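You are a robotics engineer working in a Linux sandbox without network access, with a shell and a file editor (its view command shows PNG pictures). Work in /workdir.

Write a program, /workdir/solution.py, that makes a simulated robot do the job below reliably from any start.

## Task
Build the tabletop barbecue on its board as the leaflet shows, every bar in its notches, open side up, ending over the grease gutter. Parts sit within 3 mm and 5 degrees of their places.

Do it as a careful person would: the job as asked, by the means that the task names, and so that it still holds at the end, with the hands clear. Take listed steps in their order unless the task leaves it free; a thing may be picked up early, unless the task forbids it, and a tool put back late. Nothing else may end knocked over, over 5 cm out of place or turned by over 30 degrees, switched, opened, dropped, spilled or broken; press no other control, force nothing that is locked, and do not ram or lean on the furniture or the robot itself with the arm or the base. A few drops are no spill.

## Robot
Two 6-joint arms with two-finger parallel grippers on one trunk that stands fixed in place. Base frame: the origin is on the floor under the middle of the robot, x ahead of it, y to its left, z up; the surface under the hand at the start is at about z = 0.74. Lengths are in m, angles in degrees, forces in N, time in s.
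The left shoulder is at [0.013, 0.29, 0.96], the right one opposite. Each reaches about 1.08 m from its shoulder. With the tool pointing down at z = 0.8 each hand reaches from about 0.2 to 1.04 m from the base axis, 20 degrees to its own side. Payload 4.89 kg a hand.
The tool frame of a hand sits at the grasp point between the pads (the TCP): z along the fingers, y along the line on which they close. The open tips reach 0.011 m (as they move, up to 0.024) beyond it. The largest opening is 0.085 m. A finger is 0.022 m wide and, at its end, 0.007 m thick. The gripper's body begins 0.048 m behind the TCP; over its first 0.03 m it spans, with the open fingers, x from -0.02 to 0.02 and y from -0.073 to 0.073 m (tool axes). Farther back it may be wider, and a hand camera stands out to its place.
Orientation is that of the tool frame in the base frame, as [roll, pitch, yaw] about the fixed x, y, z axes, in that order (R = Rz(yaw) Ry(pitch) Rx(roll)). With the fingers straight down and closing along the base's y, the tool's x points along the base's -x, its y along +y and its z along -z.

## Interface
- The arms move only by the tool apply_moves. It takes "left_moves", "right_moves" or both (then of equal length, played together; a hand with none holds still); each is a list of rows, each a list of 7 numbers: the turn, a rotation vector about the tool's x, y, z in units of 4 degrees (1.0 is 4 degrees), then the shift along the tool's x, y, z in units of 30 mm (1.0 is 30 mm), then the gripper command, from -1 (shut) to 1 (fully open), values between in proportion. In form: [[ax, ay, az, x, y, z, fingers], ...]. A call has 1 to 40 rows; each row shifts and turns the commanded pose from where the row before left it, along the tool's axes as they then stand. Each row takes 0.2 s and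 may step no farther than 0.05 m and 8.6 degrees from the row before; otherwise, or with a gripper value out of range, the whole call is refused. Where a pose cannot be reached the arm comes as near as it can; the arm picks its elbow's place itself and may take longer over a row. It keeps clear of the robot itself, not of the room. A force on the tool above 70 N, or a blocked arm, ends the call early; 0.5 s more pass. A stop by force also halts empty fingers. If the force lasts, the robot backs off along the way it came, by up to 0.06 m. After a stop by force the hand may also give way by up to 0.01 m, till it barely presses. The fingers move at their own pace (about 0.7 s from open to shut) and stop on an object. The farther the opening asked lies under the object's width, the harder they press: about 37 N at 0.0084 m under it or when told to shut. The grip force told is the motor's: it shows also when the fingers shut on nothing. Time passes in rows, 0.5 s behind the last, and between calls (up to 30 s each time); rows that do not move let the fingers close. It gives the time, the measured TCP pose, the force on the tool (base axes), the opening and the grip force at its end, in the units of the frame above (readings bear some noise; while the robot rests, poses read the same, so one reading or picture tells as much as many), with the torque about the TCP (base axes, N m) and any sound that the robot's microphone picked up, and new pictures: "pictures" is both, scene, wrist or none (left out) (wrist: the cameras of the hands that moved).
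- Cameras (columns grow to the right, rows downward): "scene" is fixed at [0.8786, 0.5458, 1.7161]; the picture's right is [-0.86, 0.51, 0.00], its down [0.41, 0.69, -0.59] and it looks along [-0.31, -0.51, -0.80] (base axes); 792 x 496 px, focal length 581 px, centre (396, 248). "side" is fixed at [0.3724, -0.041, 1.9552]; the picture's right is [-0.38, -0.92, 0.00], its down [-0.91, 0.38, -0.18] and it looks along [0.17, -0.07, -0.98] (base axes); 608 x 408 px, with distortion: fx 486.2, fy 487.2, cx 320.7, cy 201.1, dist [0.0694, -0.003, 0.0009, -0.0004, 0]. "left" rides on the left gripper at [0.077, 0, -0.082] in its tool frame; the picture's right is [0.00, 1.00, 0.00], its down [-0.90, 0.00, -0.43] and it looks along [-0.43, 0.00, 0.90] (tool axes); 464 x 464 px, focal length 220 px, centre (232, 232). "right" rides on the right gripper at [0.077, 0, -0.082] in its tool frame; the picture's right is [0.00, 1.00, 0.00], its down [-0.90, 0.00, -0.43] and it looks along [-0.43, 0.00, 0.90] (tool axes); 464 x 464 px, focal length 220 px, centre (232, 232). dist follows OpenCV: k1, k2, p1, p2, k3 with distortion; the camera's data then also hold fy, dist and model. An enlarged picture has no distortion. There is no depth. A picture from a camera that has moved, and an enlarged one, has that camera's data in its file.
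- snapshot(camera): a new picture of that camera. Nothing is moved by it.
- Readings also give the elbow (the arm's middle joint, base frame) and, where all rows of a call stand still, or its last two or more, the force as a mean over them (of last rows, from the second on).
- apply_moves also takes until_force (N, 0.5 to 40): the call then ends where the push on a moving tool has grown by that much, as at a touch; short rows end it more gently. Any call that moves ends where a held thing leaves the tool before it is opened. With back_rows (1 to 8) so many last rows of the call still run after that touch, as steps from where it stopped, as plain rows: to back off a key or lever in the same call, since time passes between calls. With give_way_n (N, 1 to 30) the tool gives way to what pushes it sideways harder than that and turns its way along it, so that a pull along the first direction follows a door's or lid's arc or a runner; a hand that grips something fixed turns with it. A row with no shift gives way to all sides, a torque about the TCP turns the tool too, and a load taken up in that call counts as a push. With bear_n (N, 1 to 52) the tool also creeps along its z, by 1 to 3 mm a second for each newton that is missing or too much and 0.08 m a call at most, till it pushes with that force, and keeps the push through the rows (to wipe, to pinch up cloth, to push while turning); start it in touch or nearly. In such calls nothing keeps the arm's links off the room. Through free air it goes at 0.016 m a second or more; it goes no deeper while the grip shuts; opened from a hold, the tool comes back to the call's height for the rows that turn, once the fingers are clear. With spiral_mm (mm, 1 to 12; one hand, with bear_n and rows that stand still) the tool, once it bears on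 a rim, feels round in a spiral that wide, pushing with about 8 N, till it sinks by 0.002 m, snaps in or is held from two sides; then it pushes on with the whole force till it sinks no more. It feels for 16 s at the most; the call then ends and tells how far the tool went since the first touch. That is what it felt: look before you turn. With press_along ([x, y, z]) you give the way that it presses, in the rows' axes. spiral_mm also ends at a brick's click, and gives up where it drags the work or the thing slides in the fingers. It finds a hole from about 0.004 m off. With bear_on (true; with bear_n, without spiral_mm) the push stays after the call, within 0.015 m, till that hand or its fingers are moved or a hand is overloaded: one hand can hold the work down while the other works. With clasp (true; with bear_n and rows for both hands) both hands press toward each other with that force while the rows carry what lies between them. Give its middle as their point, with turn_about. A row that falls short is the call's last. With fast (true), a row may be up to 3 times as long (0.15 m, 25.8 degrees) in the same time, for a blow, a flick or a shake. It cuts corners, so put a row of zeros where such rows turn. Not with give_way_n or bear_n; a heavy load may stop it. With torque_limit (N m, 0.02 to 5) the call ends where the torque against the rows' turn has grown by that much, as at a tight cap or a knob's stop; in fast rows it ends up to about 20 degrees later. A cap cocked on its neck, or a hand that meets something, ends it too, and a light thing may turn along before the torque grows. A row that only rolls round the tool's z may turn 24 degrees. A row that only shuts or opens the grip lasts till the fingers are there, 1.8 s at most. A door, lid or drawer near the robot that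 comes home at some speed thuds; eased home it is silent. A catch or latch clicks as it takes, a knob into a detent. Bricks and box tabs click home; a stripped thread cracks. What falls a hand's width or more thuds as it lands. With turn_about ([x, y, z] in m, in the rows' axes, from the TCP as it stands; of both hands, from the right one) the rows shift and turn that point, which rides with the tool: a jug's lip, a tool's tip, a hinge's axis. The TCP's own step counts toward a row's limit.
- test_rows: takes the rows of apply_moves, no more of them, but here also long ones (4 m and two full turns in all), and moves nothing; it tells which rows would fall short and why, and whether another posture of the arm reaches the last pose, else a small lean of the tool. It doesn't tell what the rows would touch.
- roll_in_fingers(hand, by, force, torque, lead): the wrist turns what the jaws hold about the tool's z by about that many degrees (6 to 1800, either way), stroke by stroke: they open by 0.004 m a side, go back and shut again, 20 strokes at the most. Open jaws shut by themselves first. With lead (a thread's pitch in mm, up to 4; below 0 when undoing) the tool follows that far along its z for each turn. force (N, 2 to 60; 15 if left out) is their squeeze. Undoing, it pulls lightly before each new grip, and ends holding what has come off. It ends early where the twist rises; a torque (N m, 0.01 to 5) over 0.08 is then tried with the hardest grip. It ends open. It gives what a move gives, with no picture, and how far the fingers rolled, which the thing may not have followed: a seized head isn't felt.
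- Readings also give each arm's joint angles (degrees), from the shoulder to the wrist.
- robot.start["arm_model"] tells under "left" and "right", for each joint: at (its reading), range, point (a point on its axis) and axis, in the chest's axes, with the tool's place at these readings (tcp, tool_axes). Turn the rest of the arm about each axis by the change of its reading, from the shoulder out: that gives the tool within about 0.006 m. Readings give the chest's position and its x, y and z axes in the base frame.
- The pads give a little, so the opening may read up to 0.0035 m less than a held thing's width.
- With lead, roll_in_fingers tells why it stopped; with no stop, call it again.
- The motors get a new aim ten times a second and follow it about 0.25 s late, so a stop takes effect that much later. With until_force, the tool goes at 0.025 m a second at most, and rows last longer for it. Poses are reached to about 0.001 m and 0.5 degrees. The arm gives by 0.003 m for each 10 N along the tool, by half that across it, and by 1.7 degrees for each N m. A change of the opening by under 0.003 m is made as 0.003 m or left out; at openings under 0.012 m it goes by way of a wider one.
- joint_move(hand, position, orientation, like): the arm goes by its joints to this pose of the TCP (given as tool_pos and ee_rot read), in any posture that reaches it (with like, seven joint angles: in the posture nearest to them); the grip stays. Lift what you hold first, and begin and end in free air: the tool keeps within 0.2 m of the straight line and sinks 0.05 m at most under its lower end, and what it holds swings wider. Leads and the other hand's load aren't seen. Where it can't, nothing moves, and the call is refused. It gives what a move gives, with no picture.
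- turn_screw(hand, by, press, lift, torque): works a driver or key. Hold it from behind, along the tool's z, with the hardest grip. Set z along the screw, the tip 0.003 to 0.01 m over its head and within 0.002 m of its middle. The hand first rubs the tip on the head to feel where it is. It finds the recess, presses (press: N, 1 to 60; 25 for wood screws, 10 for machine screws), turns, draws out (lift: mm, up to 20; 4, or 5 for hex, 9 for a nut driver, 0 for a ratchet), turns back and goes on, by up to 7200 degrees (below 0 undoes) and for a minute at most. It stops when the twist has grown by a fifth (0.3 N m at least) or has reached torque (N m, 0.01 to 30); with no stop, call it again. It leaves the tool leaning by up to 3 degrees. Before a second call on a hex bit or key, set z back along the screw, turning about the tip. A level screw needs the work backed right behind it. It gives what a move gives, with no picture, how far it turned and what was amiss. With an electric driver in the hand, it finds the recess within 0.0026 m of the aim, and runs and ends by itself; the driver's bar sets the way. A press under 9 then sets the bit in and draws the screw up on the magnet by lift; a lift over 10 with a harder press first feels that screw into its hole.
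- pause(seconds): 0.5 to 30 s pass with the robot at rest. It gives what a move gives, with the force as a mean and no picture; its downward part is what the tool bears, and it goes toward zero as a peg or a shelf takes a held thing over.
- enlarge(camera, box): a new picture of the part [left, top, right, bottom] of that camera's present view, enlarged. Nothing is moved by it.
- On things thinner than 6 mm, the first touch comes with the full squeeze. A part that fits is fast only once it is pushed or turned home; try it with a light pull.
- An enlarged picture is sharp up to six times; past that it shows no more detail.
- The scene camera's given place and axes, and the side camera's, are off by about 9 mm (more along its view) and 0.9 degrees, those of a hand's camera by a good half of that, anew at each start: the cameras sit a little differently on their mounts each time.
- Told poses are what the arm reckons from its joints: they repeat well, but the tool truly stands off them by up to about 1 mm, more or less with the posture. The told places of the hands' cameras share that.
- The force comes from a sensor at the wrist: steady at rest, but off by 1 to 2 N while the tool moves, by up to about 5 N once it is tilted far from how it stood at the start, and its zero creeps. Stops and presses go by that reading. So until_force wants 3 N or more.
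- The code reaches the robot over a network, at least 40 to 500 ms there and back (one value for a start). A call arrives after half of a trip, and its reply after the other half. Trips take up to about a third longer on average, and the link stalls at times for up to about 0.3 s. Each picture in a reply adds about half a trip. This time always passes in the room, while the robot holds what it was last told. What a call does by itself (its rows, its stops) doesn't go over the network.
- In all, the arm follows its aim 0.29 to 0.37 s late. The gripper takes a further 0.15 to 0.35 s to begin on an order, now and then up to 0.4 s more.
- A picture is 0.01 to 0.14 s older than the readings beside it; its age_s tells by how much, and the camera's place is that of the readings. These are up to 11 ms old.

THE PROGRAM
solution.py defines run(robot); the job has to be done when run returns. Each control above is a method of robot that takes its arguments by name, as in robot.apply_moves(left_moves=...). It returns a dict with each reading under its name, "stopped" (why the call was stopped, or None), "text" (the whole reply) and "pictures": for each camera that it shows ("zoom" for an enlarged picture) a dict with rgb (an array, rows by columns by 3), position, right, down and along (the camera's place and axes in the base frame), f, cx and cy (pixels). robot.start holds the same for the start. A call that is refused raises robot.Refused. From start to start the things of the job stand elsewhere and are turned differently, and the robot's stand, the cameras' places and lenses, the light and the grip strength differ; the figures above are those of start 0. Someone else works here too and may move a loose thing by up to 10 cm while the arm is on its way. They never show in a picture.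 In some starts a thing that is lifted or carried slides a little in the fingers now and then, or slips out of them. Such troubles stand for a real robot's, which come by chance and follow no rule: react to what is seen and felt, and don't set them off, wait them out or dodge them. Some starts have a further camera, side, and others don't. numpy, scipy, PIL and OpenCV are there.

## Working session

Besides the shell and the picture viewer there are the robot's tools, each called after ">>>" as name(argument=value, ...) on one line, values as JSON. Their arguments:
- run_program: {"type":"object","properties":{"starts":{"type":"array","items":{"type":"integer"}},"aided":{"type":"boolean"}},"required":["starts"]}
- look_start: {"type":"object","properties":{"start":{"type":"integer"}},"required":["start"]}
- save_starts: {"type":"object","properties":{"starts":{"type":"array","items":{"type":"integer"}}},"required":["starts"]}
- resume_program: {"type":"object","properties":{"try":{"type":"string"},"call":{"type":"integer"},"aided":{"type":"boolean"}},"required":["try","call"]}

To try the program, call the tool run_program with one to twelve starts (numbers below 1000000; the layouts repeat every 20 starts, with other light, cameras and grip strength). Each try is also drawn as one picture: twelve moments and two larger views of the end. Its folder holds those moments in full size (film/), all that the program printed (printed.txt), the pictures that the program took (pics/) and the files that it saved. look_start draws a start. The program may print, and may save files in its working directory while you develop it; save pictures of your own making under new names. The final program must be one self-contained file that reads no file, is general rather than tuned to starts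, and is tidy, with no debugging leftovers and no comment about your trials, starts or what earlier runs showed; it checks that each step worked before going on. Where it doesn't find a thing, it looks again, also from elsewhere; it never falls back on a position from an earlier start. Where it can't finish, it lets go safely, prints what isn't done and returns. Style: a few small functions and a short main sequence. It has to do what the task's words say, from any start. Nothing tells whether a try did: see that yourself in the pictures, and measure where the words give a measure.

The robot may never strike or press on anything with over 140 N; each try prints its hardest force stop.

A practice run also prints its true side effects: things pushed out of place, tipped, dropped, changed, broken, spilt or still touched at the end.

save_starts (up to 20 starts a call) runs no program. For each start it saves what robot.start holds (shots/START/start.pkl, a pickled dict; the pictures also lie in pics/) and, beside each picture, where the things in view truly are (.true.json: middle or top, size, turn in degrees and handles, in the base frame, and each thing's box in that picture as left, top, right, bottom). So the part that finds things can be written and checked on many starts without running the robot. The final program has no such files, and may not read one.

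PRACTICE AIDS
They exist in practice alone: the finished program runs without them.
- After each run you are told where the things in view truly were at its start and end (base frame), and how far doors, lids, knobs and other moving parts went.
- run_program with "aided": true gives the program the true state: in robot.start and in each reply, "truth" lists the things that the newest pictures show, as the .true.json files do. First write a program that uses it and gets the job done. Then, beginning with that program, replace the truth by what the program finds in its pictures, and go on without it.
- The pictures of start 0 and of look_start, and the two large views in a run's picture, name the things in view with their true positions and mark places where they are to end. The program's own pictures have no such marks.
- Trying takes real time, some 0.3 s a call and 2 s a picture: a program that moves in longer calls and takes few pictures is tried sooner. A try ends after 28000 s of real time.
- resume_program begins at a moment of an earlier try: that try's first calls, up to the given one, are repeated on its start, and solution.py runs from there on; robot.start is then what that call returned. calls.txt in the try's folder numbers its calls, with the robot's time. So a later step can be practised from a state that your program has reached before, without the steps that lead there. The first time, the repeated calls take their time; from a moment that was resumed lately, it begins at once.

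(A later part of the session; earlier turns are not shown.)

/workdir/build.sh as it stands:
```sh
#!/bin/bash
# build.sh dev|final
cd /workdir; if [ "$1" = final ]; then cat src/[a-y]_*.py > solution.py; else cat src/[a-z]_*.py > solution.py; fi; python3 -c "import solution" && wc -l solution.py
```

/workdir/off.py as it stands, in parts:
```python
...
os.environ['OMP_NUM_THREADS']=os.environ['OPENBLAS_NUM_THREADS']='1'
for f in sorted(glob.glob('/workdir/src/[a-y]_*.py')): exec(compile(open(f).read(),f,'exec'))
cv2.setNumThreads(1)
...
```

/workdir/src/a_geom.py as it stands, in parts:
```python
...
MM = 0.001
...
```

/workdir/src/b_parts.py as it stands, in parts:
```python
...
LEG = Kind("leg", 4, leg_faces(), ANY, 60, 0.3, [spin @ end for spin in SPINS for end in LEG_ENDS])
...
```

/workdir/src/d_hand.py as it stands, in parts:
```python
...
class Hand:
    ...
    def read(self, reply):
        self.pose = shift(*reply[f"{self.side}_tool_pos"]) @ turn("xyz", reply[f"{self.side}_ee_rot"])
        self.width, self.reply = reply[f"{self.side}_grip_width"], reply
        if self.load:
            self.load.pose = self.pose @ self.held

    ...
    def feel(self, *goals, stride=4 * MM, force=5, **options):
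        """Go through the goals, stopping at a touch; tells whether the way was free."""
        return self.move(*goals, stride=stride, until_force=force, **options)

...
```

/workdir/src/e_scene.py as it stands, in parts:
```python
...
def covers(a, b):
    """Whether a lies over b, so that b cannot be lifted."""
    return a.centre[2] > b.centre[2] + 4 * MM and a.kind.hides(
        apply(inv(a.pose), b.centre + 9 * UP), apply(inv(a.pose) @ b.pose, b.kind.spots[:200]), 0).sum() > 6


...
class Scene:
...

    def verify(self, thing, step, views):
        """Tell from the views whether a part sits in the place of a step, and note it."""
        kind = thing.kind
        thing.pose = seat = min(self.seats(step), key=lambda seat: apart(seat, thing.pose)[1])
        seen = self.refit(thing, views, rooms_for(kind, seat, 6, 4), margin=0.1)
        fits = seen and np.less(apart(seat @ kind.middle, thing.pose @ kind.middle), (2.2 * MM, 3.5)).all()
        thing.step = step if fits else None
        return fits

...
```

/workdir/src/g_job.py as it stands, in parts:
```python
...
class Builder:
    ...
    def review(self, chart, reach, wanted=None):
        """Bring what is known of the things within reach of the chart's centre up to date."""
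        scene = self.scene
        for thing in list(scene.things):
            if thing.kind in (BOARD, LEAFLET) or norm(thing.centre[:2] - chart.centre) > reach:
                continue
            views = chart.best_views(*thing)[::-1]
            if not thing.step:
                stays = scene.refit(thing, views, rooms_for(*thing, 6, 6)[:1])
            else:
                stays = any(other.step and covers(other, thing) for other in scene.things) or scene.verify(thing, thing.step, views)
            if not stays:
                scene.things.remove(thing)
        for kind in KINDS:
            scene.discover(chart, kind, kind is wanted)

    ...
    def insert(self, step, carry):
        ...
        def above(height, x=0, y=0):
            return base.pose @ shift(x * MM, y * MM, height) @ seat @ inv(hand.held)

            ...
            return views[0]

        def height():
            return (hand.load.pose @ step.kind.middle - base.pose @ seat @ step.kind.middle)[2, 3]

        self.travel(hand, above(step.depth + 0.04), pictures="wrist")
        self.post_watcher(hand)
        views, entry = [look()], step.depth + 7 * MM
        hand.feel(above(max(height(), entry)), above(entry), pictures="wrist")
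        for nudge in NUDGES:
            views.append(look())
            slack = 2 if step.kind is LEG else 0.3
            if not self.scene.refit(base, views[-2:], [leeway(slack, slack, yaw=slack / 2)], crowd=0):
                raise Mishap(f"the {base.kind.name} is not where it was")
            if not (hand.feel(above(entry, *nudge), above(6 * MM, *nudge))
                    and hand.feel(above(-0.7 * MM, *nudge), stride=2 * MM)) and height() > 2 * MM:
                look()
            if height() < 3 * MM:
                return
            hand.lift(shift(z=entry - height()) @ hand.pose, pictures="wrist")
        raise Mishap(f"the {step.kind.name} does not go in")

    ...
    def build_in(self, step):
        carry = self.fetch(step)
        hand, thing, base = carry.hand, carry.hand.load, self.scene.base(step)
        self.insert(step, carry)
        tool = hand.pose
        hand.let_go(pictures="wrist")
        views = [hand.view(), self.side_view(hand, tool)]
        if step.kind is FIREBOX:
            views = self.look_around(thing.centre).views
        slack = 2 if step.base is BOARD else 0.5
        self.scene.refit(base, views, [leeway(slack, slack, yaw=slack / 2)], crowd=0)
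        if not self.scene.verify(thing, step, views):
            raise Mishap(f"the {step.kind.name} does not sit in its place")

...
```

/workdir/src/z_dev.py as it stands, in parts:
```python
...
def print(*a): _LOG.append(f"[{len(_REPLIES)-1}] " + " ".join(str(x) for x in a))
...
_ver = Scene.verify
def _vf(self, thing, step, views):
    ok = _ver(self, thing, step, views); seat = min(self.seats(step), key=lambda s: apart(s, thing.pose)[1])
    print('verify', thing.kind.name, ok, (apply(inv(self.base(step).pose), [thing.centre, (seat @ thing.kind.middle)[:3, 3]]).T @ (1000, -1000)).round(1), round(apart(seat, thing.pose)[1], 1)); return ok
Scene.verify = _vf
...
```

```bash
cd /workdir && sed 's/  */ /g' runs/010_start10/log.txt | awk -F'[][]' '$2>=26 && $2<=135' | cut -c1-110; cat tr.py; python3 tr.py 010_start10 93 109 leg board
```

```text
[28] fit leg True [0.47, 0.43] [0.8 0.1 0. ] [0. 0. 0.]
[34] fit leg HELD True [0.47, 0.57] [ 0.5 0.1 -0.7] [0. 0.1 0. ]
[36] fit leg HELD True [0.4, 0.57] [ 0.1 0.1 -0. ] [0. 0.1 0. ]
[36] fit board True [0.93, 0.93] [-0.1 -0.3 0. ] [0. 0. 0.2]
[37] STOP stopped in row 6 (left hand): the force on the tool changed by as much [[-0.7, 0.3, -1.1]]
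[39] fit leg HELD True [0.42, 0.59] [ 0.1 0. -0. ] [ 0. 0.2 -0. ]
[41] fit leg HELD True [0.39, 0.57] [-0.2 -0. 0.5] [ 0. 0.1 -0. ]
[41] fit board True [0.93, 0.93] [ 0.1 -0. 0. ] [0. 0. 0.]
[47] fit board True [0.94, 0.91] [-0.1 0.2 0. ] [ 0. 0. -0.]
[47] fit leg True [0.58, 0.51] [ 0.3 -0.4 0. ] [ 0. 0. -0.]
[47] verify leg True [ 0. -0.5 -0. ] 0.0
[49] fit leg True [0.46, 0.45] [0.8 0.2 0. ] [0. 0. 0.]
[55] fit leg HELD True [0.45, 0.63] [ 0.6 0.1 -0.4] [ 0. 0.3 -0. ]
[57] fit leg HELD True [0.42, 0.55] [ 0.1 0. -0.2] [ 0.1 0.2 -0. ]
[57] fit board True [0.88, 0.89] [ 0.1 -0.3 -0. ] [ 0. 0. -0.1]
[58] STOP stopped in row 6 (left hand): the force on the tool changed by as much [[0.1, 0.0, -1.2]]
[60] fit leg HELD True [0.46, 0.58] [-0. -0. 0.1] [ 0. 0.2 -0. ]
[62] fit leg HELD True [0.45, 0.52] [ 0.1 -0. -0.1] [ 0.1 0.2 -0. ]
[62] fit board True [0.89, 0.85] [0.2 0.1 0. ] [0. 0. 0.1]
[64] STOP stopped in row 5 (left hand): the force on the tool changed by as much [[-0.1, -0.2, -0.2]]
[68] fit board True [0.9, 0.91] [-0.1 -0.2 0. ] [ 0. 0. -0.]
[68] fit leg True [0.55, 0.54] [ 0.2 -0.1 0. ] [ 0. 0. -0.]
[68] verify leg True [ 0. -0.2 0. ] 0.0
[70] fit leg True [0.47, 0.43] [ 0.7 -0. 0. ] [0. 0. 0.]
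[76] fit leg HELD True [0.45, 0.78] [ 0.1 0.2 -0.9] [-0.1 -0.1 0. ]
[78] fit leg HELD True [0.45, 0.55] [ 0.2 0. -0.1] [-0. -0. 0.]
[78] fit board True [0.91, 0.93] [-0. 0.3 0. ] [ 0. 0. -0.]
[80] STOP stopped in row 5 (left hand): the force on the tool changed by as much [[0.7, 0.1, 0.9]]
[84] fit board True [0.92, 0.9] [-0.1 0. 0. ] [0. 0. 0.]
[84] fit leg True [0.61, 0.68] [-0.3 -0.8 0. ] [0. 0. 0.]
[84] verify leg True [-0.3 -0.8 0. ] 0.0
[86] fit leg True [0.4, 0.41] [0.9 0.6 0. ] [0. 0. 0.]
[92] fit leg HELD True [0.4, 0.53] [ 0.8 0.3 -0.8] [-0. 0.2 -0. ]
[94] fit leg HELD True [0.41, 0.63] [0.1 0. 0. ] [ 0. 0.2 -0. ]
[94] fit board True [0.86, 0.87] [ 0.1 -0.4 0. ] [ 0. 0. -0.1]
[96] STOP stopped in row 4 (left hand): the force on the tool changed by as much [[-0.5, 0.4, -1.4]]
[98] fit leg HELD True [0.41, 0.68] [ 0.1 -0.1 -0.1] [-0. 0.4 -0. ]
[100] fit leg HELD True [0.37, 0.65] [-0.1 -0.1 0. ] [ 0. 0.4 -0. ]
[100] fit board True [0.87, 0.88] [-0. 0.2 0. ] [ 0. 0. -0.]
[101] STOP stopped in row 6 (left hand): the force on the tool changed by as much [[-0.1, 0.3, -0.4]]
[103] fit leg HELD True [0.45, 0.54] [-0.2 -0. 0.1] [ 0. 0.3 -0. ]
[105] fit leg HELD True [0.38, 0.61] [-0. -0. 0.1] [ 0. 0.3 -0. ]
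[105] fit board True [0.87, 0.89] [0.1 0.2 0. ] [ 0. 0. -0.]
[111] fit board True [0.86, 0.88] [-0.1 -0.1 0. ] [ 0. 0. -0.]
[111] fit leg True [0.58, 0.63] [0.3 0.7 0. ] [0. 0. 0.]
[111] verify leg True [ 0.3 0.7 -0. ] 0.0
[114] fit firebox True [0.7, 0.7] [-0.2 0.5 -0. ] [ 0. 0. -0.1]
[120] fit firebox HELD True [0.76, 0.8] [ 0. -0.3 0.3] [-0.6 -0.1 -0.1]
[122] fit firebox HELD True [0.75, 0.81] [ 0. -0.1 0. ] [-0.1 -0.2 0.1]
[122] fit board True [0.73, 0.88] [-0.1 0.2 0. ] [ 0. 0. -0.1]
[135] fit board True [0.87, 0.85, 0.72] [-0.1 0.3 0. ] [0. 0. 0.1]
[135] fit firebox True [0.71, 0.68, 0.7] [0.3 1.1 0. ] [0. 0. 0.]
[135] verify firebox True [-0.3 -1.1 0. ] 0.0
# python3 tr.py RUN FROM TO [name]: readings and truth
from rep import *
from builtins import print
F=Fake(sys.argv[1]); last=None
for i in range(int(sys.argv[2]),min(len(F.R),int(sys.argv[3])+1)):
    r=F.R[i]; h='left' if 'left_moves' in r['_call'][1] else 'right'
    if h+'_tool_pos' not in r: continue
    T=[(t['name'][-4:],*[round(c*1000) for c in t['centre']],round(t['yaw']),t['tilt']) for t in r.get('truth') or [] if len(sys.argv)>4 and any(n in t['name'] for n in sys.argv[4].split(','))] if r['pictures'] else []
    print(i,h[0],*(np.array(r[h+'_tool_pos'])*1000).round(1),'F',*r[h+'_contact_force'],'w',r[h+'_grip_width']*1000,str(T).replace(', ',' ').replace("'","") if T and T!=last else ''); last=T or last
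93 l 560.7 253.0 824.0 F 0.1 0.1 -1.2 w 16.1 [( leg 560 253 804 -115 0) ( leg 668 203 785 -119 0) ( leg 454 25 785 -175 0) ( leg 562 -25 785 -145 0)]
95 l 560.0 253.6 811.2 F -1.4 0.4 -0.5 w 16.1 
96 l 560.5 253.6 808.6 F -0.5 0.4 -1.4 w 16.1 
97 l 560.4 253.6 808.6 F 0.1 -0.3 -0.9 w 16.1 [( leg 560 254 788 -116 1) ( leg 668 203 785 -119 0) ( leg 454 25 785 -175 0) ( leg 562 -25 785 -145 0)]
99 l 560.8 253.7 823.8 F 0.2 0.1 -0.8 w 16.1 [( leg 561 254 803 -116 1) ( leg 668 203 785 -119 0) ( leg 454 25 785 -175 0) ( leg 562 -25 785 -145 0)]
101 l 559.8 253.4 815.4 F -0.1 0.3 -0.4 w 16.1 
102 l 559.7 253.4 815.3 F 0.0 0.3 0.1 w 16.1 [( leg 560 254 795 -115 0) ( leg 668 203 785 -119 0) ( leg 454 25 785 -175 0) ( leg 562 -25 785 -145 0)]
104 l 559.9 253.7 824.2 F 0.4 0.1 -1.1 w 16.1 [( leg 560 254 804 -115 0) ( leg 668 203 785 -119 0) ( leg 454 25 785 -175 0) ( leg 562 -25 785 -145 0)]
106 l 558.8 253.8 810.7 F 0.6 0.4 -1.0 w 16.1 
107 l 558.6 253.7 805.5 F -0.1 0.1 1.3 w 16.1 
108 l 558.0 254.6 804.5 F 0.4 -0.1 -0.4 w 31.5 
109 l 557.0 254.1 849.7 F 0.6 0.3 -0.6 w 31.5 [( leg 559 254 785 -115 0) ( leg 668 203 785 -119 0) ( leg 454 25 785 -175 0) ( leg 562 -25 785 -145 0)]
```

```bash
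cd /workdir && python3 - <<'EOF'
def sub(p,a,b):
    s=open(p).read(); assert s.count(a)==1,(p,a); open(p,'w').write(s.replace(a,b))
sub('src/e_scene.py','''    def verify(self, thing, step, views):
        """Tell from the views whether a part sits in the place of a step, and note it."""''','''    def verify(self, thing, step, views, tolerance):
        """Note whether a part sits in the place of a step; tells whether the views show it near there at all."""''')
sub('src/e_scene.py','''(2.2 * MM, 3.5)).all()
        thing.step = step if fits else None
        return fits''','''(tolerance, 3.5)).all()
        thing.step = step if fits else None
        return seen''')
sub('src/g_job.py','''                stays = any(other.step and covers(other, thing) for other in scene.things) or scene.verify(thing, thing.step, views)''',
'''                hidden = any(other.step and covers(other, thing) for other in scene.things)
                stays = hidden or scene.verify(thing, thing.step, views, 3 * MM)''')
sub('src/g_job.py','''        if not self.scene.verify(thing, step, views):
''','''        self.scene.verify(thing, step, views, 2.2 * MM)
        if not thing.step:
''')
sub('src/g_job.py','''            slack = 2 if step.kind is LEG else 0.3
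''','')
sub('src/g_job.py','''        hand.feel(above(max(height(), entry)), above(entry), pictures="wrist")
''','''        hand.feel(above(max(height(), entry)), above(entry), pictures="wrist")
        slack, force = (2, 8) if step.kind is LEG else (0.3, 5)
''')
sub('src/g_job.py','''            if not (hand.feel(above(entry, *nudge), above(6 * MM, *nudge))
                    and hand.feel(above(-0.7 * MM, *nudge), stride=2 * MM)) and height() > 2 * MM:''',
'''            if not (hand.feel(above(entry, *nudge), above(6 * MM, *nudge), force=force)
                    and hand.feel(above(-0.7 * MM, *nudge), stride=2 * MM, force=force)) and height() > 2 * MM:''')
sub('src/z_dev.py','def _vf(self, thing, step, views):\n    ok = _ver(self, thing, step, views);','def _vf(self, thing, step, *a):\n    ok = _ver(self, thing, step, *a);')
sub('src/z_dev.py',"print('verify', thing.kind.name, ok,","print('verify', thing.kind.name, bool(thing.step),")
EOF
cat > sub.py <<'EOF'
def sub(p,a,b):
    p='/workdir/src/'+p+'.py'; s=open(p).read(); assert s.count(a)==1,(p,s.count(a),a); open(p,'w').write(s.replace(a,b))
EOF
cat > ls.py <<'EOF'
# one-line-per-event summary of runs: python3 ls.py 009
import sys,glob,re
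for d in sorted(glob.glob(f'/workdir/runs/{sys.argv[1]}_*'),key=lambda d:int(re.findall(r'start(\d+)',d)[0])):
    try: L=[re.sub(r' +',' ',l.rstrip()) for l in open(d+'/log.txt')]
    except OSError: print(d,'no log'); continue
    vec=lambda l,i:[abs(float(x)) for x in re.findall(r'\[([^\]]*)\]',l)[i].replace(',',' ').split()]
    V=[(round(sum(x*x for x in vec(l,1))**.5,1),l.split(' True')[0].split(' False')[0][-6:]) for l in L if '] verify' in l]
    print('==',d.split('/')[-1],L[-1][:70],'| touches',sum('STOP' in l for l in L),'worst',max(V,default=0),'slides',[(l.split(' HELD')[0][-4:],max(vec(l,2))) for l in L if 'HELD' in l and (max(vec(l,2))>3 or max(vec(l,3))>2.5)])
    for l in L:
        if re.search('Trouble|Traceback|False|LACK (?!bar rack)|NOTE',l) or ('STOP' in l and 'changed by' not in l): print('  ',l[:130])
EOF
./build.sh dev
```

```text
1339 solution.py
```

>>> run_program(starts=[1,6,7,9,11,12,13,14,15,18,19], aided=true)

```text
start 1: the program ran to its end; ended at 844 s after 288 calls; force stops 0; side effects: none; picture: runs/011_start1/film.png
truly, at the start (base frame, m): grill board middle [0.521, 0.014, 0.752], turned -92.0 degrees; grill leg middle [0.875, 0.383, 0.781], turned -119.0 degrees; grill leg middle [0.852, 0.341, 0.781], turned -119.0 degrees; grill leg middle [0.828, 0.299, 0.781], turned -119.0 degrees; grill leg middle [0.805, 0.257, 0.781], turned -119.0 degrees; black firebox middle [0.464, 0.331, 0.769], turned -168.0 degrees; coal grate middle [0.743, 0.093, 0.759], turned -94.0 degrees; notched rail middle [0.601, -0.464, 0.769], turned 7.0 degrees; notched rail middle [0.607, -0.507, 0.769], turned 7.0 degrees; grill bar middle [0.725, -0.208, 0.759], turned -89.0 degrees; grill bar middle [0.645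, -0.246, 0.76], turned -90.0 degrees; grill bar middle [0.491, -0.281, 0.748], turned 18.0 degrees; grill bar middle [0.645, -0.318, 0.76], turned -90.0 degrees; grill bar middle [0.619, -0.594, 0.748], turned -104.0 degrees; grill bar middle [0.645, -0.39, 0.76], turned -90.0 degrees; copper grease gutter middle [0.814, -0.397, 0.75], turned 100.0 degrees
truly, at the end (base frame, m): grill board middle [0.521, 0.014, 0.752], turned -92.0 degrees; grill leg middle [0.465, 0.142, 0.785], turned -152.0 degrees; grill leg middle [0.585, 0.138, 0.785], turned -122.0 degrees; grill leg middle [0.457, -0.109, 0.785], turned -152.0 degrees; grill leg middle [0.576, -0.113, 0.785], turned 178.0 degrees; black firebox middle [0.536, 0.014, 0.835], turned 88.0 degrees; coal grate middle [0.52, 0.015, 0.829], turned -93.0 degrees; notched rail middle [0.573, 0.012, 0.857], turned 88.0 degrees; notched rail middle [0.469, 0.016, 0.861], turned 88.0 degrees; grill bar middle [0.528, -0.005, 0.877], turned -92.0 degrees; grill bar middle [0.525, -0.076, 0.877], turned -92.0 degrees; grill bar middle [0.526, -0.04, 0.877], turned 88.0 degrees; grill bar middle [0.53, 0.031, 0.877], turned -92.0 degrees; grill bar middle [0.532, 0.104, 0.877], turned -93.0 degrees; grill bar middle [0.531, 0.068, 0.877], turned -92.0 degrees; copper grease gutter middle [0.616, 0.011, 0.842], turned -92.0 degrees
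[288] The barbecue is built. 289 cpu 71

start 6: the program ran to its end; ended at 845 s after 291 calls; force stops 0; side effects: none; picture: runs/011_start6/film.png
truly, at the start (base frame, m): grill board middle [0.573, 0.139, 0.752], turned -93.0 degrees; grill leg middle [0.861, 0.49, 0.781], turned -68.0 degrees; grill leg middle [0.879, 0.445, 0.781], turned -68.0 degrees; grill leg middle [0.897, 0.4, 0.781], turned -68.0 degrees; grill leg middle [0.915, 0.356, 0.781], turned -68.0 degrees; black firebox middle [0.627, 0.484, 0.769], turned -8.0 degrees; coal grate middle [0.787, 0.116, 0.759], turned -92.0 degrees; notched rail middle [0.562, -0.376, 0.769], turned -13.0 degrees; notched rail middle [0.552, -0.419, 0.769], turned -13.0 degrees; grill bar middle [0.667, -0.116, 0.76], turned -55.0 degrees; grill bar middle [0.688, -0.145, 0.76], turned -55.0 degrees; grill bar middle [0.709, -0.175, 0.76], turned -55.0 degrees; grill bar middle [0.73, -0.204, 0.76], turned -55.0 degrees; grill bar middle [0.751, -0.234, 0.76], turned -55.0 degrees; grill bar middle [0.771, -0.263, 0.76], turned -55.0 degrees; copper grease gutter middle [0.947, -0.258, 0.75], turned 107.0 degrees
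truly, at the end (base frame, m): grill board middle [0.573, 0.139, 0.752], turned -93.0 degrees; grill leg middle [0.52, 0.268, 0.785], turned -93.0 degrees; grill leg middle [0.639, 0.261, 0.785], turned -63.0 degrees; grill leg middle [0.507, 0.016, 0.785], turned -153.0 degrees; grill leg middle [0.627, 0.01, 0.785], turned -92.0 degrees; black firebox middle [0.558, 0.139, 0.835], turned -93.0 degrees; coal grate middle [0.573, 0.138, 0.829], turned -93.0 degrees; notched rail middle [0.522, 0.141, 0.857], turned 87.0 degrees; notched rail middle [0.625, 0.136, 0.861], turned 87.0 degrees; grill bar middle [0.571, 0.229, 0.877], turned -93.0 degrees; grill bar middle [0.569, 0.193, 0.877], turned -93.0 degrees; grill bar middle [0.566, 0.158, 0.877], turned -93.0 degrees; grill bar middle [0.564, 0.122, 0.877], turned -93.0 degrees; grill bar middle [0.562, 0.086, 0.877], turned -93.0 degrees; grill bar middle [0.561, 0.049, 0.877], turned -94.0 degrees; copper grease gutter middle [0.477, 0.143, 0.842], turned 87.0 degrees
[291] The barbecue is built. 292 cpu 71

start 7: the program ran to its end; ended at 793 s after 293 calls; force stops 0; side effects: none; picture: runs/011_start7/film.png
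truly, at the start (base frame, m): grill board middle [0.538, 0.086, 0.752], turned -12.0 degrees; grill leg middle [0.763, 0.432, 0.781], turned -87.0 degrees; grill leg middle [0.766, 0.384, 0.781], turned -87.0 degrees; grill leg middle [0.768, 0.337, 0.781], turned -87.0 degrees; grill leg middle [0.771, 0.289, 0.781], turned -87.0 degrees; black firebox middle [0.557, 0.425, 0.769], turned -169.0 degrees; coal grate middle [0.814, 0.058, 0.759], turned -92.0 degrees; notched rail middle [0.658, -0.427, 0.769], turned 12.0 degrees; notched rail middle [0.667, -0.47, 0.769], turned 12.0 degrees; grill bar middle [0.719, -0.165, 0.76], turned -85.0 degrees; grill bar middle [0.736, -0.104, 0.748], turned 93.0 degrees; grill bar middle [0.725, -0.237, 0.76], turned -85.0 degrees; grill bar middle [0.729, -0.273, 0.76], turned -85.0 degrees; grill bar middle [0.732, -0.308, 0.76], turned -85.0 degrees; grill bar middle [0.556, -0.248, 0.748], turned -9.0 degrees; copper grease gutter middle [0.896, -0.319, 0.75], turned -98.0 degrees
truly, at the end (base frame, m): grill board middle [0.538, 0.086, 0.752], turned -12.0 degrees; grill leg middle [0.402, 0.054, 0.785], turned -140.0 degrees; grill leg middle [0.428, 0.171, 0.785], turned -133.0 degrees; grill leg middle [0.648, 0.0, 0.785], turned -136.0 degrees; grill leg middle [0.673, 0.117, 0.785], turned -133.0 degrees; black firebox middle [0.542, 0.1, 0.835], turned 168.0 degrees; coal grate middle [0.539, 0.085, 0.829], turned -12.0 degrees; notched rail middle [0.55, 0.135, 0.857], turned -12.0 degrees; notched rail middle [0.528, 0.034, 0.861], turned -12.0 degrees; grill bar middle [0.594, 0.081, 0.877], turned -12.0 degrees; grill bar middle [0.629, 0.074, 0.877], turned 168.0 degrees; grill bar middle [0.524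, 0.095, 0.877], turned -12.0 degrees; grill bar middle [0.489, 0.103, 0.877], turned -12.0 degrees; grill bar middle [0.452, 0.11, 0.877], turned -12.0 degrees; grill bar middle [0.559, 0.088, 0.877], turned -12.0 degrees; copper grease gutter middle [0.559, 0.178, 0.842], turned 168.0 degrees
[293] The barbecue is built. 294 cpu 78

start 9: the program ran to its end; ended at 904 s after 304 calls; force stops 0; side effects: none; picture: runs/011_start9/film.png
truly, at the start (base frame, m): grill board middle [0.499, 0.05, 0.752], turned -102.0 degrees; grill leg middle [0.693, 0.512, 0.781], turned -86.0 degrees; grill leg middle [0.696, 0.464, 0.781], turned -86.0 degrees; grill leg middle [0.699, 0.416, 0.781], turned -86.0 degrees; grill leg middle [0.702, 0.368, 0.781], turned -86.0 degrees; black firebox middle [0.53, 0.418, 0.769], turned -87.0 degrees; coal grate middle [0.749, 0.073, 0.759], turned -84.0 degrees; notched rail middle [0.63, -0.413, 0.769], turned 0.0 degrees; notched rail middle [0.63, -0.457, 0.769], turned 0.0 degrees; grill bar middle [0.631, -0.17, 0.76], turned -93.0 degrees; grill bar middle [0.629, -0.206, 0.76], turned -93.0 degrees; grill bar middle [0.502, -0.291, 0.748], turned 178.0 degrees; grill bar middle [0.625, -0.278, 0.76], turned -93.0 degrees; grill bar middle [0.623, -0.314, 0.76], turned -93.0 degrees; grill bar middle [0.609, -0.524, 0.748], turned -77.0 degrees; copper grease gutter middle [0.85, -0.298, 0.75], turned -126.0 degrees
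truly, at the end (base frame, m): grill board middle [0.499, 0.05, 0.752], turned -102.0 degrees; grill leg middle [0.468, 0.186, 0.785], turned -137.0 degrees; grill leg middle [0.413, -0.059, 0.785], turned -163.0 degrees; grill leg middle [0.53, -0.086, 0.785], turned -163.0 degrees; black firebox middle [0.484, 0.053, 0.835], turned -103.0 degrees; coal grate middle [0.499, 0.05, 0.829], turned -103.0 degrees; notched rail middle [0.449, 0.061, 0.857], turned 77.0 degrees; notched rail middle [0.55, 0.038, 0.861], turned 77.0 degrees; grill bar middle [0.51, 0.14, 0.877], turned -103.0 degrees; grill bar middle [0.502, 0.104, 0.877], turned -103.0 degrees; grill bar middle [0.494, 0.069, 0.877], turned 77.0 degrees; grill bar middle [0.486, 0.034, 0.877], turned -103.0 degrees; grill bar middle [0.479, -0.001, 0.877], turned -103.0 degrees; grill bar middle [0.472, -0.037, 0.877], turned -103.0 degrees; copper grease gutter middle [0.405, 0.071, 0.842], turned -103.0 degrees; rail holder middle [0.63, -0.435, 0.753], turned 0.0 degrees
[304] The barbecue is built. 305 cpu 92

start 11: the program ran to its end; ended at 845 s after 301 calls; force stops 0; side effects: none; picture: runs/011_start11/film.png
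truly, at the start (base frame, m): grill board middle [0.65, -0.05, 0.752], turned -90.0 degrees; grill leg middle [0.87, 0.246, 0.781], turned -84.0 degrees; grill leg middle [0.875, 0.199, 0.781], turned -84.0 degrees; grill leg middle [0.88, 0.151, 0.781], turned -84.0 degrees; grill leg middle [0.885, 0.103, 0.781], turned -84.0 degrees; black firebox middle [0.702, 0.336, 0.769], turned 80.0 degrees; coal grate middle [0.86, -0.073, 0.759], turned -85.0 degrees; notched rail middle [0.747, -0.54, 0.769], turned 5.0 degrees; notched rail middle [0.751, -0.584, 0.769], turned 5.0 degrees; grill bar middle [0.728, -0.241, 0.76], turned -89.0 degrees; grill bar middle [0.729, -0.277, 0.76], turned -89.0 degrees; grill bar middle [0.59, -0.314, 0.748], turned -174.0 degrees; grill bar middle [0.731, -0.349, 0.76], turned -89.0 degrees; grill bar middle [0.732, -0.385, 0.76], turned -89.0 degrees; grill bar middle [0.733, -0.421, 0.76], turned -89.0 degrees; copper grease gutter middle [0.978, -0.344, 0.75], turned -28.0 degrees
truly, at the end (base frame, m): grill board middle [0.65, -0.05, 0.752], turned -90.0 degrees; grill leg middle [0.59, 0.076, 0.785], turned -120.0 degrees; grill leg middle [0.71, 0.076, 0.785], turned -151.0 degrees; grill leg middle [0.59, -0.176, 0.785], turned -90.0 degrees; grill leg middle [0.71, -0.176, 0.785], turned -42.0 degrees; black firebox middle [0.666, -0.051, 0.835], turned 90.0 degrees; coal grate middle [0.65, -0.05, 0.829], turned -90.0 degrees; notched rail middle [0.703, -0.051, 0.857], turned 90.0 degrees; notched rail middle [0.599, -0.051, 0.861], turned 90.0 degrees; grill bar middle [0.659, -0.14, 0.877], turned -90.0 degrees; grill bar middle [0.658, -0.104, 0.877], turned -90.0 degrees; grill bar middle [0.659, -0.069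, 0.877], turned -90.0 degrees; grill bar middle [0.658, -0.033, 0.877], turned -90.0 degrees; grill bar middle [0.657, 0.003, 0.877], turned -90.0 degrees; grill bar middle [0.658, 0.04, 0.877], turned -90.0 degrees; copper grease gutter middle [0.747, -0.05, 0.842], turned 90.0 degrees
[301] The barbecue is built. 302 cpu 74

start 12: the program ran to its end; ended at 821 s after 288 calls; force stops 0; side effects: none; picture: runs/011_start12/film.png
truly, at the start (base frame, m): grill board middle [0.468, 0.088, 0.752], turned -150.0 degrees; grill leg middle [0.737, 0.502, 0.781], turned -79.0 degrees; grill leg middle [0.746, 0.455, 0.781], turned -79.0 degrees; grill leg middle [0.755, 0.408, 0.781], turned -79.0 degrees; grill leg middle [0.764, 0.361, 0.781], turned -79.0 degrees; black firebox middle [0.516, 0.486, 0.769], turned 66.0 degrees; coal grate middle [0.749, 0.059, 0.759], turned -88.0 degrees; notched rail middle [0.672, -0.443, 0.769], turned -23.0 degrees; notched rail middle [0.654, -0.484, 0.769], turned -23.0 degrees; grill bar middle [0.641, -0.144, 0.76], turned -89.0 degrees; grill bar middle [0.641, -0.18, 0.76], turned -89.0 degrees; grill bar middle [0.507, -0.291, 0.748], turned 175.0 degrees; grill bar middle [0.643, -0.252, 0.76], turned -89.0 degrees; grill bar middle [0.644, -0.288, 0.76], turned -89.0 degrees; grill bar middle [0.644, -0.324, 0.76], turned -89.0 degrees; copper grease gutter middle [0.792, -0.224, 0.75], turned -77.0 degrees
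truly, at the end (base frame, m): grill board middle [0.468, 0.088, 0.752], turned -150.0 degrees; grill leg middle [0.547, 0.203, 0.785], turned -89.0 degrees; grill leg middle [0.607, 0.099, 0.785], turned -83.0 degrees; grill leg middle [0.329, 0.077, 0.785], turned -89.0 degrees; grill leg middle [0.389, -0.027, 0.785], turned -89.0 degrees; black firebox middle [0.476, 0.074, 0.835], turned 30.0 degrees; coal grate middle [0.468, 0.088, 0.829], turned -150.0 degrees; notched rail middle [0.494, 0.042, 0.857], turned 30.0 degrees; notched rail middle [0.441, 0.132, 0.861], turned 30.0 degrees; grill bar middle [0.393, 0.035, 0.877], turned 30.0 degrees; grill bar middle [0.425, 0.053, 0.877], turned 30.0 degrees; grill bar middle [0.456, 0.071, 0.877], turned -150.0 degrees; grill bar middle [0.487, 0.088, 0.877], turned 30.0 degrees; grill bar middle [0.518, 0.107, 0.877], turned 30.0 degrees; grill bar middle [0.55, 0.125, 0.877], turned 30.0 degrees; copper grease gutter middle [0.516, 0.004, 0.842], turned 30.0 degrees
[288] The barbecue is built. 289 cpu 75

start 13: the program ran to its end; ended at 827 s after 294 calls; force stops 0; side effects: none; picture: runs/011_start13/film.png
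truly, at the start (base frame, m): grill board middle [0.515, 0.015, 0.752], turned 82.0 degrees; grill leg middle [0.807, 0.418, 0.781], turned -101.0 degrees; grill leg middle [0.797, 0.371, 0.781], turned -101.0 degrees; grill leg middle [0.788, 0.324, 0.781], turned -101.0 degrees; grill leg middle [0.778, 0.277, 0.781], turned -101.0 degrees; black firebox middle [0.54, 0.41, 0.769], turned -164.0 degrees; coal grate middle [0.762, -0.002, 0.759], turned -90.0 degrees; notched rail middle [0.541, -0.456, 0.769], turned -1.0 degrees; notched rail middle [0.541, -0.5, 0.769], turned -1.0 degrees; grill bar middle [0.638, -0.217, 0.76], turned -88.0 degrees; grill bar middle [0.639, -0.253, 0.76], turned -88.0 degrees; grill bar middle [0.64, -0.289, 0.76], turned -88.0 degrees; grill bar middle [0.655, -0.594, 0.748], turned 72.0 degrees; grill bar middle [0.49, -0.297, 0.748], turned -11.0 degrees; grill bar middle [0.643, -0.397, 0.76], turned -88.0 degrees; copper grease gutter middle [0.885, -0.374, 0.75], turned 174.0 degrees
truly, at the end (base frame, m): grill board middle [0.515, 0.015, 0.752], turned 82.0 degrees; grill leg middle [0.472, 0.148, 0.785], turned -129.0 degrees; grill leg middle [0.591, 0.131, 0.785], turned -128.0 degrees; grill leg middle [0.438, -0.101, 0.785], turned -158.0 degrees; grill leg middle [0.556, -0.118, 0.785], turned -96.0 degrees; black firebox middle [0.529, 0.013, 0.835], turned 82.0 degrees; coal grate middle [0.514, 0.016, 0.829], turned -98.0 degrees; notched rail middle [0.565, 0.008, 0.857], turned 82.0 degrees; notched rail middle [0.462, 0.023, 0.861], turned 82.0 degrees; grill bar middle [0.509, -0.075, 0.877], turned -98.0 degrees; grill bar middle [0.514, -0.04, 0.877], turned -98.0 degrees; grill bar middle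 [0.525, 0.031, 0.877], turned -98.0 degrees; grill bar middle [0.534, 0.103, 0.877], turned 82.0 degrees; grill bar middle [0.52, -0.004, 0.877], turned -98.0 degrees; grill bar middle [0.529, 0.067, 0.877], turned -98.0 degrees; copper grease gutter middle [0.608, 0.004, 0.842], turned -98.0 degrees
[294] The barbecue is built. 295 cpu 73

start 14: the program ran to its end; ended at 974 s after 329 calls; force stops 0; side effects: none; picture: runs/011_start14/film.png
truly, at the start (base frame, m): grill board middle [0.457, 0.101, 0.752], turned 174.0 degrees; grill leg middle [0.748, 0.414, 0.781], turned -62.0 degrees; grill leg middle [0.771, 0.372, 0.781], turned -62.0 degrees; grill leg middle [0.793, 0.329, 0.781], turned -62.0 degrees; grill leg middle [0.816, 0.287, 0.781], turned -62.0 degrees; black firebox middle [0.487, 0.498, 0.769], turned -85.0 degrees; coal grate middle [0.775, 0.102, 0.759], turned -91.0 degrees; notched rail middle [0.615, -0.408, 0.769], turned -6.0 degrees; notched rail middle [0.61, -0.451, 0.769], turned -6.0 degrees; grill bar middle [0.645, -0.099, 0.76], turned -93.0 degrees; grill bar middle [0.643, -0.135, 0.76], turned -93.0 degrees; grill bar middle [0.51, -0.239, 0.748], turned -176.0 degrees; grill bar middle [0.64, -0.206, 0.76], turned -93.0 degrees; grill bar middle [0.638, -0.242, 0.76], turned -93.0 degrees; grill bar middle [0.637, -0.278, 0.76], turned -93.0 degrees; copper grease gutter middle [0.86, -0.293, 0.75], turned 101.0 degrees
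truly, at the end (base frame, m): grill board middle [0.457, 0.101, 0.752], turned 174.0 degrees; grill leg middle [0.338, 0.174, 0.785], turned -65.0 degrees; grill leg middle [0.325, 0.055, 0.785], turned -95.0 degrees; grill leg middle [0.575, 0.027, 0.785], turned -96.0 degrees; grill leg middle [0.588, 0.147, 0.785], turned -65.0 degrees; black firebox middle [0.458, 0.115, 0.835], turned 174.0 degrees; coal grate middle [0.457, 0.099, 0.829], turned 173.0 degrees; notched rail middle [0.462, 0.151, 0.857], turned -6.0 degrees; notched rail middle [0.45, 0.048, 0.861], turned -6.0 degrees; grill bar middle [0.547, 0.098, 0.877], turned -7.0 degrees; grill bar middle [0.512, 0.102, 0.877], turned -7.0 degrees; grill bar middle [0.476, 0.106, 0.877], turned 173.0 degrees; grill bar middle [0.44, 0.11, 0.877], turned -7.0 degrees; grill bar middle [0.404, 0.113, 0.877], turned -7.0 degrees; grill bar middle [0.368, 0.117, 0.877], turned -6.0 degrees; copper grease gutter middle [0.467, 0.195, 0.842], turned 174.0 degrees
[329] The barbecue is built. 330 cpu 102

start 15: the program ran to its end; ended at 875 s after 288 calls; force stops 0; side effects: none; picture: runs/011_start15/film.png
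truly, at the start (base frame, m): grill board middle [0.537, 0.007, 0.752], turned -92.0 degrees; grill leg middle [0.791, 0.431, 0.781], turned -85.0 degrees; grill leg middle [0.795, 0.383, 0.781], turned -85.0 degrees; grill leg middle [0.8, 0.335, 0.781], turned -85.0 degrees; grill leg middle [0.804, 0.288, 0.781], turned -85.0 degrees; black firebox middle [0.561, 0.4, 0.769], turned -127.0 degrees; coal grate middle [0.76, 0.027, 0.759], turned -97.0 degrees; notched rail middle [0.59, -0.467, 0.769], turned 9.0 degrees; notched rail middle [0.597, -0.511, 0.769], turned 9.0 degrees; grill bar middle [0.615, -0.188, 0.76], turned -90.0 degrees; grill bar middle [0.615, -0.224, 0.76], turned -90.0 degrees; grill bar middle [0.487, -0.269, 0.748], turned -4.0 degrees; grill bar middle [0.616, -0.296, 0.76], turned -90.0 degrees; grill bar middle [0.87, -0.319, 0.748], turned 144.0 degrees; grill bar middle [0.616, -0.368, 0.76], turned -90.0 degrees; copper grease gutter middle [0.749, -0.282, 0.75], turned -92.0 degrees
truly, at the end (base frame, m): grill board middle [0.537, 0.007, 0.752], turned -92.0 degrees; grill leg middle [0.482, 0.134, 0.785], turned -122.0 degrees; grill leg middle [0.602, 0.13, 0.785], turned -123.0 degrees; grill leg middle [0.473, -0.117, 0.785], turned -152.0 degrees; grill leg middle [0.593, -0.122, 0.785], turned -92.0 degrees; black firebox middle [0.553, 0.006, 0.835], turned 88.0 degrees; coal grate middle [0.537, 0.006, 0.829], turned -92.0 degrees; notched rail middle [0.59, 0.003, 0.857], turned 88.0 degrees; notched rail middle [0.485, 0.008, 0.861], turned 88.0 degrees; grill bar middle [0.542, -0.085, 0.877], turned -92.0 degrees; grill bar middle [0.543, -0.049, 0.877], turned -92.0 degrees; grill bar middle [0.544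, -0.013, 0.877], turned -92.0 degrees; grill bar middle [0.546, 0.023, 0.877], turned -92.0 degrees; grill bar middle [0.549, 0.096, 0.877], turned 88.0 degrees; grill bar middle [0.548, 0.06, 0.877], turned -92.0 degrees; copper grease gutter middle [0.633, 0.002, 0.842], turned 88.0 degrees
[288] The barbecue is built. 289 cpu 73

start 18: the program ran to its end; ended at 1830 s after 547 calls; force stops 0; side effects: none; picture: runs/011_start18/film.png
truly, at the start (base frame, m): grill board middle [0.584, -0.009, 0.752], turned -95.0 degrees; grill leg middle [0.781, 0.375, 0.781], turned -80.0 degrees; grill leg middle [0.789, 0.328, 0.781], turned -80.0 degrees; grill leg middle [0.797, 0.28, 0.781], turned -80.0 degrees; grill leg middle [0.805, 0.233, 0.781], turned -80.0 degrees; black firebox middle [0.595, 0.36, 0.769], turned -107.0 degrees; coal grate middle [0.816, 0.024, 0.759], turned -85.0 degrees; notched rail middle [0.675, -0.514, 0.769], turned -7.0 degrees; notched rail middle [0.67, -0.558, 0.769], turned -7.0 degrees; grill bar middle [0.705, -0.214, 0.76], turned -93.0 degrees; grill bar middle [0.703, -0.25, 0.76], turned -93.0 degrees; grill bar middle [0.7, -0.286, 0.76], turned -93.0 degrees; grill bar middle [0.698, -0.322, 0.76], turned -93.0 degrees; grill bar middle [0.696, -0.358, 0.76], turned -93.0 degrees; grill bar middle [0.694, -0.394, 0.76], turned -93.0 degrees; copper grease gutter middle [0.856, -0.364, 0.75], turned 104.0 degrees
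truly, at the end (base frame, m): grill board middle [0.584, -0.009, 0.752], turned -95.0 degrees; grill leg middle [0.535, 0.122, 0.785], turned -95.0 degrees; grill leg middle [0.655, 0.111, 0.785], turned -64.0 degrees; grill leg middle [0.513, -0.129, 0.785], turned -94.0 degrees; grill leg middle [0.634, -0.139, 0.785], turned -94.0 degrees; black firebox middle [0.6, -0.011, 0.835], turned 85.0 degrees; coal grate middle [0.586, -0.009, 0.829], turned -95.0 degrees; notched rail middle [0.636, -0.015, 0.857], turned 85.0 degrees; notched rail middle [0.533, -0.006, 0.861], turned 85.0 degrees; grill bar middle [0.586, -0.101, 0.877], turned -95.0 degrees; grill bar middle [0.594, -0.064, 0.877], turned -97.0 degrees; grill bar middle [0.593, -0.029, 0.877], turned -95.0 degrees; grill bar middle [0.596, 0.007, 0.877], turned 85.0 degrees; grill bar middle [0.598, 0.043, 0.877], turned -95.0 degrees; grill bar middle [0.6, 0.078, 0.877], turned -95.0 degrees; copper grease gutter middle [0.681, -0.019, 0.842], turned -95.0 degrees
[547] Not done: grill bar 548 cpu 559

start 19: the program ran to its end; ended at 815 s after 287 calls; force stops 0; side effects: none; picture: runs/011_start19/film.png
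truly, at the start (base frame, m): grill board middle [0.597, 0.033, 0.752], turned 4.0 degrees; grill leg middle [0.878, 0.336, 0.781], turned -83.0 degrees; grill leg middle [0.884, 0.288, 0.781], turned -83.0 degrees; grill leg middle [0.889, 0.24, 0.781], turned -83.0 degrees; grill leg middle [0.895, 0.193, 0.781], turned -83.0 degrees; black firebox middle [0.655, 0.386, 0.769], turned -151.0 degrees; coal grate middle [0.862, -0.04, 0.759], turned -90.0 degrees; notched rail middle [0.712, -0.481, 0.769], turned 2.0 degrees; notched rail middle [0.714, -0.525, 0.769], turned 2.0 degrees; grill bar middle [0.645, -0.164, 0.76], turned -78.0 degrees; grill bar middle [0.652, -0.199, 0.76], turned -78.0 degrees; grill bar middle [0.66, -0.234, 0.76], turned -78.0 degrees; grill bar middle [0.667, -0.27, 0.76], turned -78.0 degrees; grill bar middle [0.96, -0.361, 0.748], turned -16.0 degrees; grill bar middle [0.682, -0.34, 0.76], turned -78.0 degrees; copper grease gutter middle [0.846, -0.305, 0.75], turned -65.0 degrees
truly, at the end (base frame, m): grill board middle [0.597, 0.033, 0.752], turned 4.0 degrees; grill leg middle [0.718, 0.103, 0.785], turned -115.0 degrees; grill leg middle [0.727, -0.016, 0.785], turned -86.0 degrees; grill leg middle [0.467, 0.084, 0.785], turned -84.0 degrees; grill leg middle [0.476, -0.036, 0.785], turned -85.0 degrees; black firebox middle [0.597, 0.048, 0.835], turned -176.0 degrees; coal grate middle [0.598, 0.033, 0.829], turned 5.0 degrees; notched rail middle [0.594, 0.085, 0.857], turned 5.0 degrees; notched rail middle [0.602, -0.019, 0.861], turned 4.0 degrees; grill bar middle [0.687, 0.048, 0.877], turned 4.0 degrees; grill bar middle [0.652, 0.045, 0.877], turned 5.0 degrees; grill bar middle [0.615, 0.042, 0.877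], turned 4.0 degrees; grill bar middle [0.58, 0.039, 0.877], turned 5.0 degrees; grill bar middle [0.507, 0.034, 0.877], turned 4.0 degrees; grill bar middle [0.543, 0.037, 0.877], turned 4.0 degrees; copper grease gutter middle [0.591, 0.129, 0.842], turned 5.0 degrees
[287] The barbecue is built. 288 cpu 73
```

```bash
cd /workdir; python3 ls.py 011 | cut -c1-170 | head -70
```

```text
== 011_start1 [288] The barbecue is built. | touches 3 worst (1.4, 'll bar') slides []
== 011_start6 [291] The barbecue is built. | touches 2 worst (1.7, 'll bar') slides []
== 011_start7 [293] The barbecue is built. | touches 2 worst (1.8, 'irebox') slides []
== 011_start9 [304] The barbecue is built. | touches 3 worst (1.8, 'll bar') slides []
   [96] STOP stopped in row 10 (left hand): the held thing left the tool; the comma [[0.4, -0.2, -0.1]]
   [96] Trouble: the firebox slipped out of the fingers
== 011_start11 [301] The barbecue is built. | touches 1 worst (1.2, 'll bar') slides []
   [31] STOP stopped in row 11 (left hand): the held thing left the tool; the comma [[0.3, -0.6, 0.1]]
   [31] Trouble: the leg slipped out of the fingers
== 011_start12 [288] The barbecue is built. | touches 4 worst (1.4, 'll bar') slides []
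== 011_start13 [294] The barbecue is built. | touches 3 worst (1.4, 'll bar') slides []
== 011_start14 [329] The barbecue is built. | touches 5 worst (1.6, 'irebox') slides []
   [145] fit firebox False [0.5, 0.35] [0. 0. 0.] [0. 0. 0.]
   [145] Trouble: the firebox is not where it was
   [158] NOTE plan grease gutter [('left', 1.3, 20), ('right', 0.8, 3)]
   [163] Trouble: the fingers did not close on the grease gutter
== 011_start15 [288] The barbecue is built. | touches 3 worst (1.6, 'll bar') slides []
== 011_start18 [547] Not done: grill bar | touches 7 worst (4.2, 'll bar') slides [(' bar', 4.4)]
   [238] STOP stopped in row 12 (right hand): the held thing left the tool; the comm [[0.3, 0.1, -0.7]]
   [238] Trouble: the grill bar slipped out of the fingers
   [253] STOP stopped in row 1 (left hand): the held thing left the tool; the comman [[0.9, -0.6, 0.9]]
   [253] Trouble: stopped in row 1 (left hand): the held thing left the tool; the commanded pose is now the measured one
   [320] verify grill bar False [ 3.9 -1.6 -0. ] 2.6
   [325] Trouble: the fingers did not close on the grill bar
   [334] NOTE plan grill bar [('left', 2.3, 16), ('right', 0.0, 20)]
   [338] fit grill bar False [0.01, 0.01] [ 0. 0. -0.] [0. 0. 0.]
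   [338] Trouble: the grill bar is not where it was
   [345] LACK grill bar 1
   [362] NOTE plan grill bar [('right', 2.3, 16), ('left', 0.0, 20)]
   [368] STOP stopped in row 7 (right hand): the held thing left the tool; the comma [[-0.5, -0.4, -0.2]]
   [368] Trouble: the grill bar slipped out of the fingers
   [381] fit grill bar False [0.01, 0.01] [0. 0. 0.] [ 0. 0. -0.]
   [381] Trouble: the grill bar is not where it was
   [388] NOTE plan grill bar [('left', 2.3, 16), ('right', 0.0, 20)]
   [391] NOTE plan grill bar None
   [391] Trouble: it is not clear how the grill bar lies
   [398] LACK grill bar 1
   [415] NOTE plan grill bar [('left', 2.3, 21), ('right', 1.0, 20)]
   [421] Trouble: the fingers did not close on the grill bar
   [430] NOTE plan grill bar [('left', 1.3, 16), ('right', 0.8, 20)]
   [434] fit grill bar False [0.01, 0.01] [0. 0. 0.] [ 0. -0. -0.]
   [434] Trouble: the grill bar is not where it was
   [441] LACK grill bar 1
   [458] NOTE plan grill bar [('left', 2.3, 16), ('right', 0.0, 20)]
   [464] Trouble: the fingers did not close on the grill bar
   [473] NOTE plan grill bar [('left', 1.3, 16), ('right', 0.8, 20)]
   [476] fit grill bar False [0.01, 0.01] [0. 0. 0.] [0. 0. 0.]
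   [476] Trouble: the grill bar is not where it was
   [483] NOTE plan grill bar [('right', 3.3, 20), ('left', 1.0, 20)]
   [487] fit grill bar False [0.03, 0.0] [ 0. -0. 0.] [-0. -0. -0.]
   [487] Trouble: the grill bar is not where it was
   [494] LACK grill bar 1
   [512] NOTE plan grill bar [('left', 2.3, 21), ('right', 1.0, 20)]
   [518] Trouble: the fingers did not close on the grill bar
   [527] NOTE plan grill bar None
   [546] NOTE plan grill bar None
   [546] Trouble: no grill bar is to be had
== 011_start19 [287] The barbecue is built. | touches 1 worst (1.6, 'irebox') slides []
```

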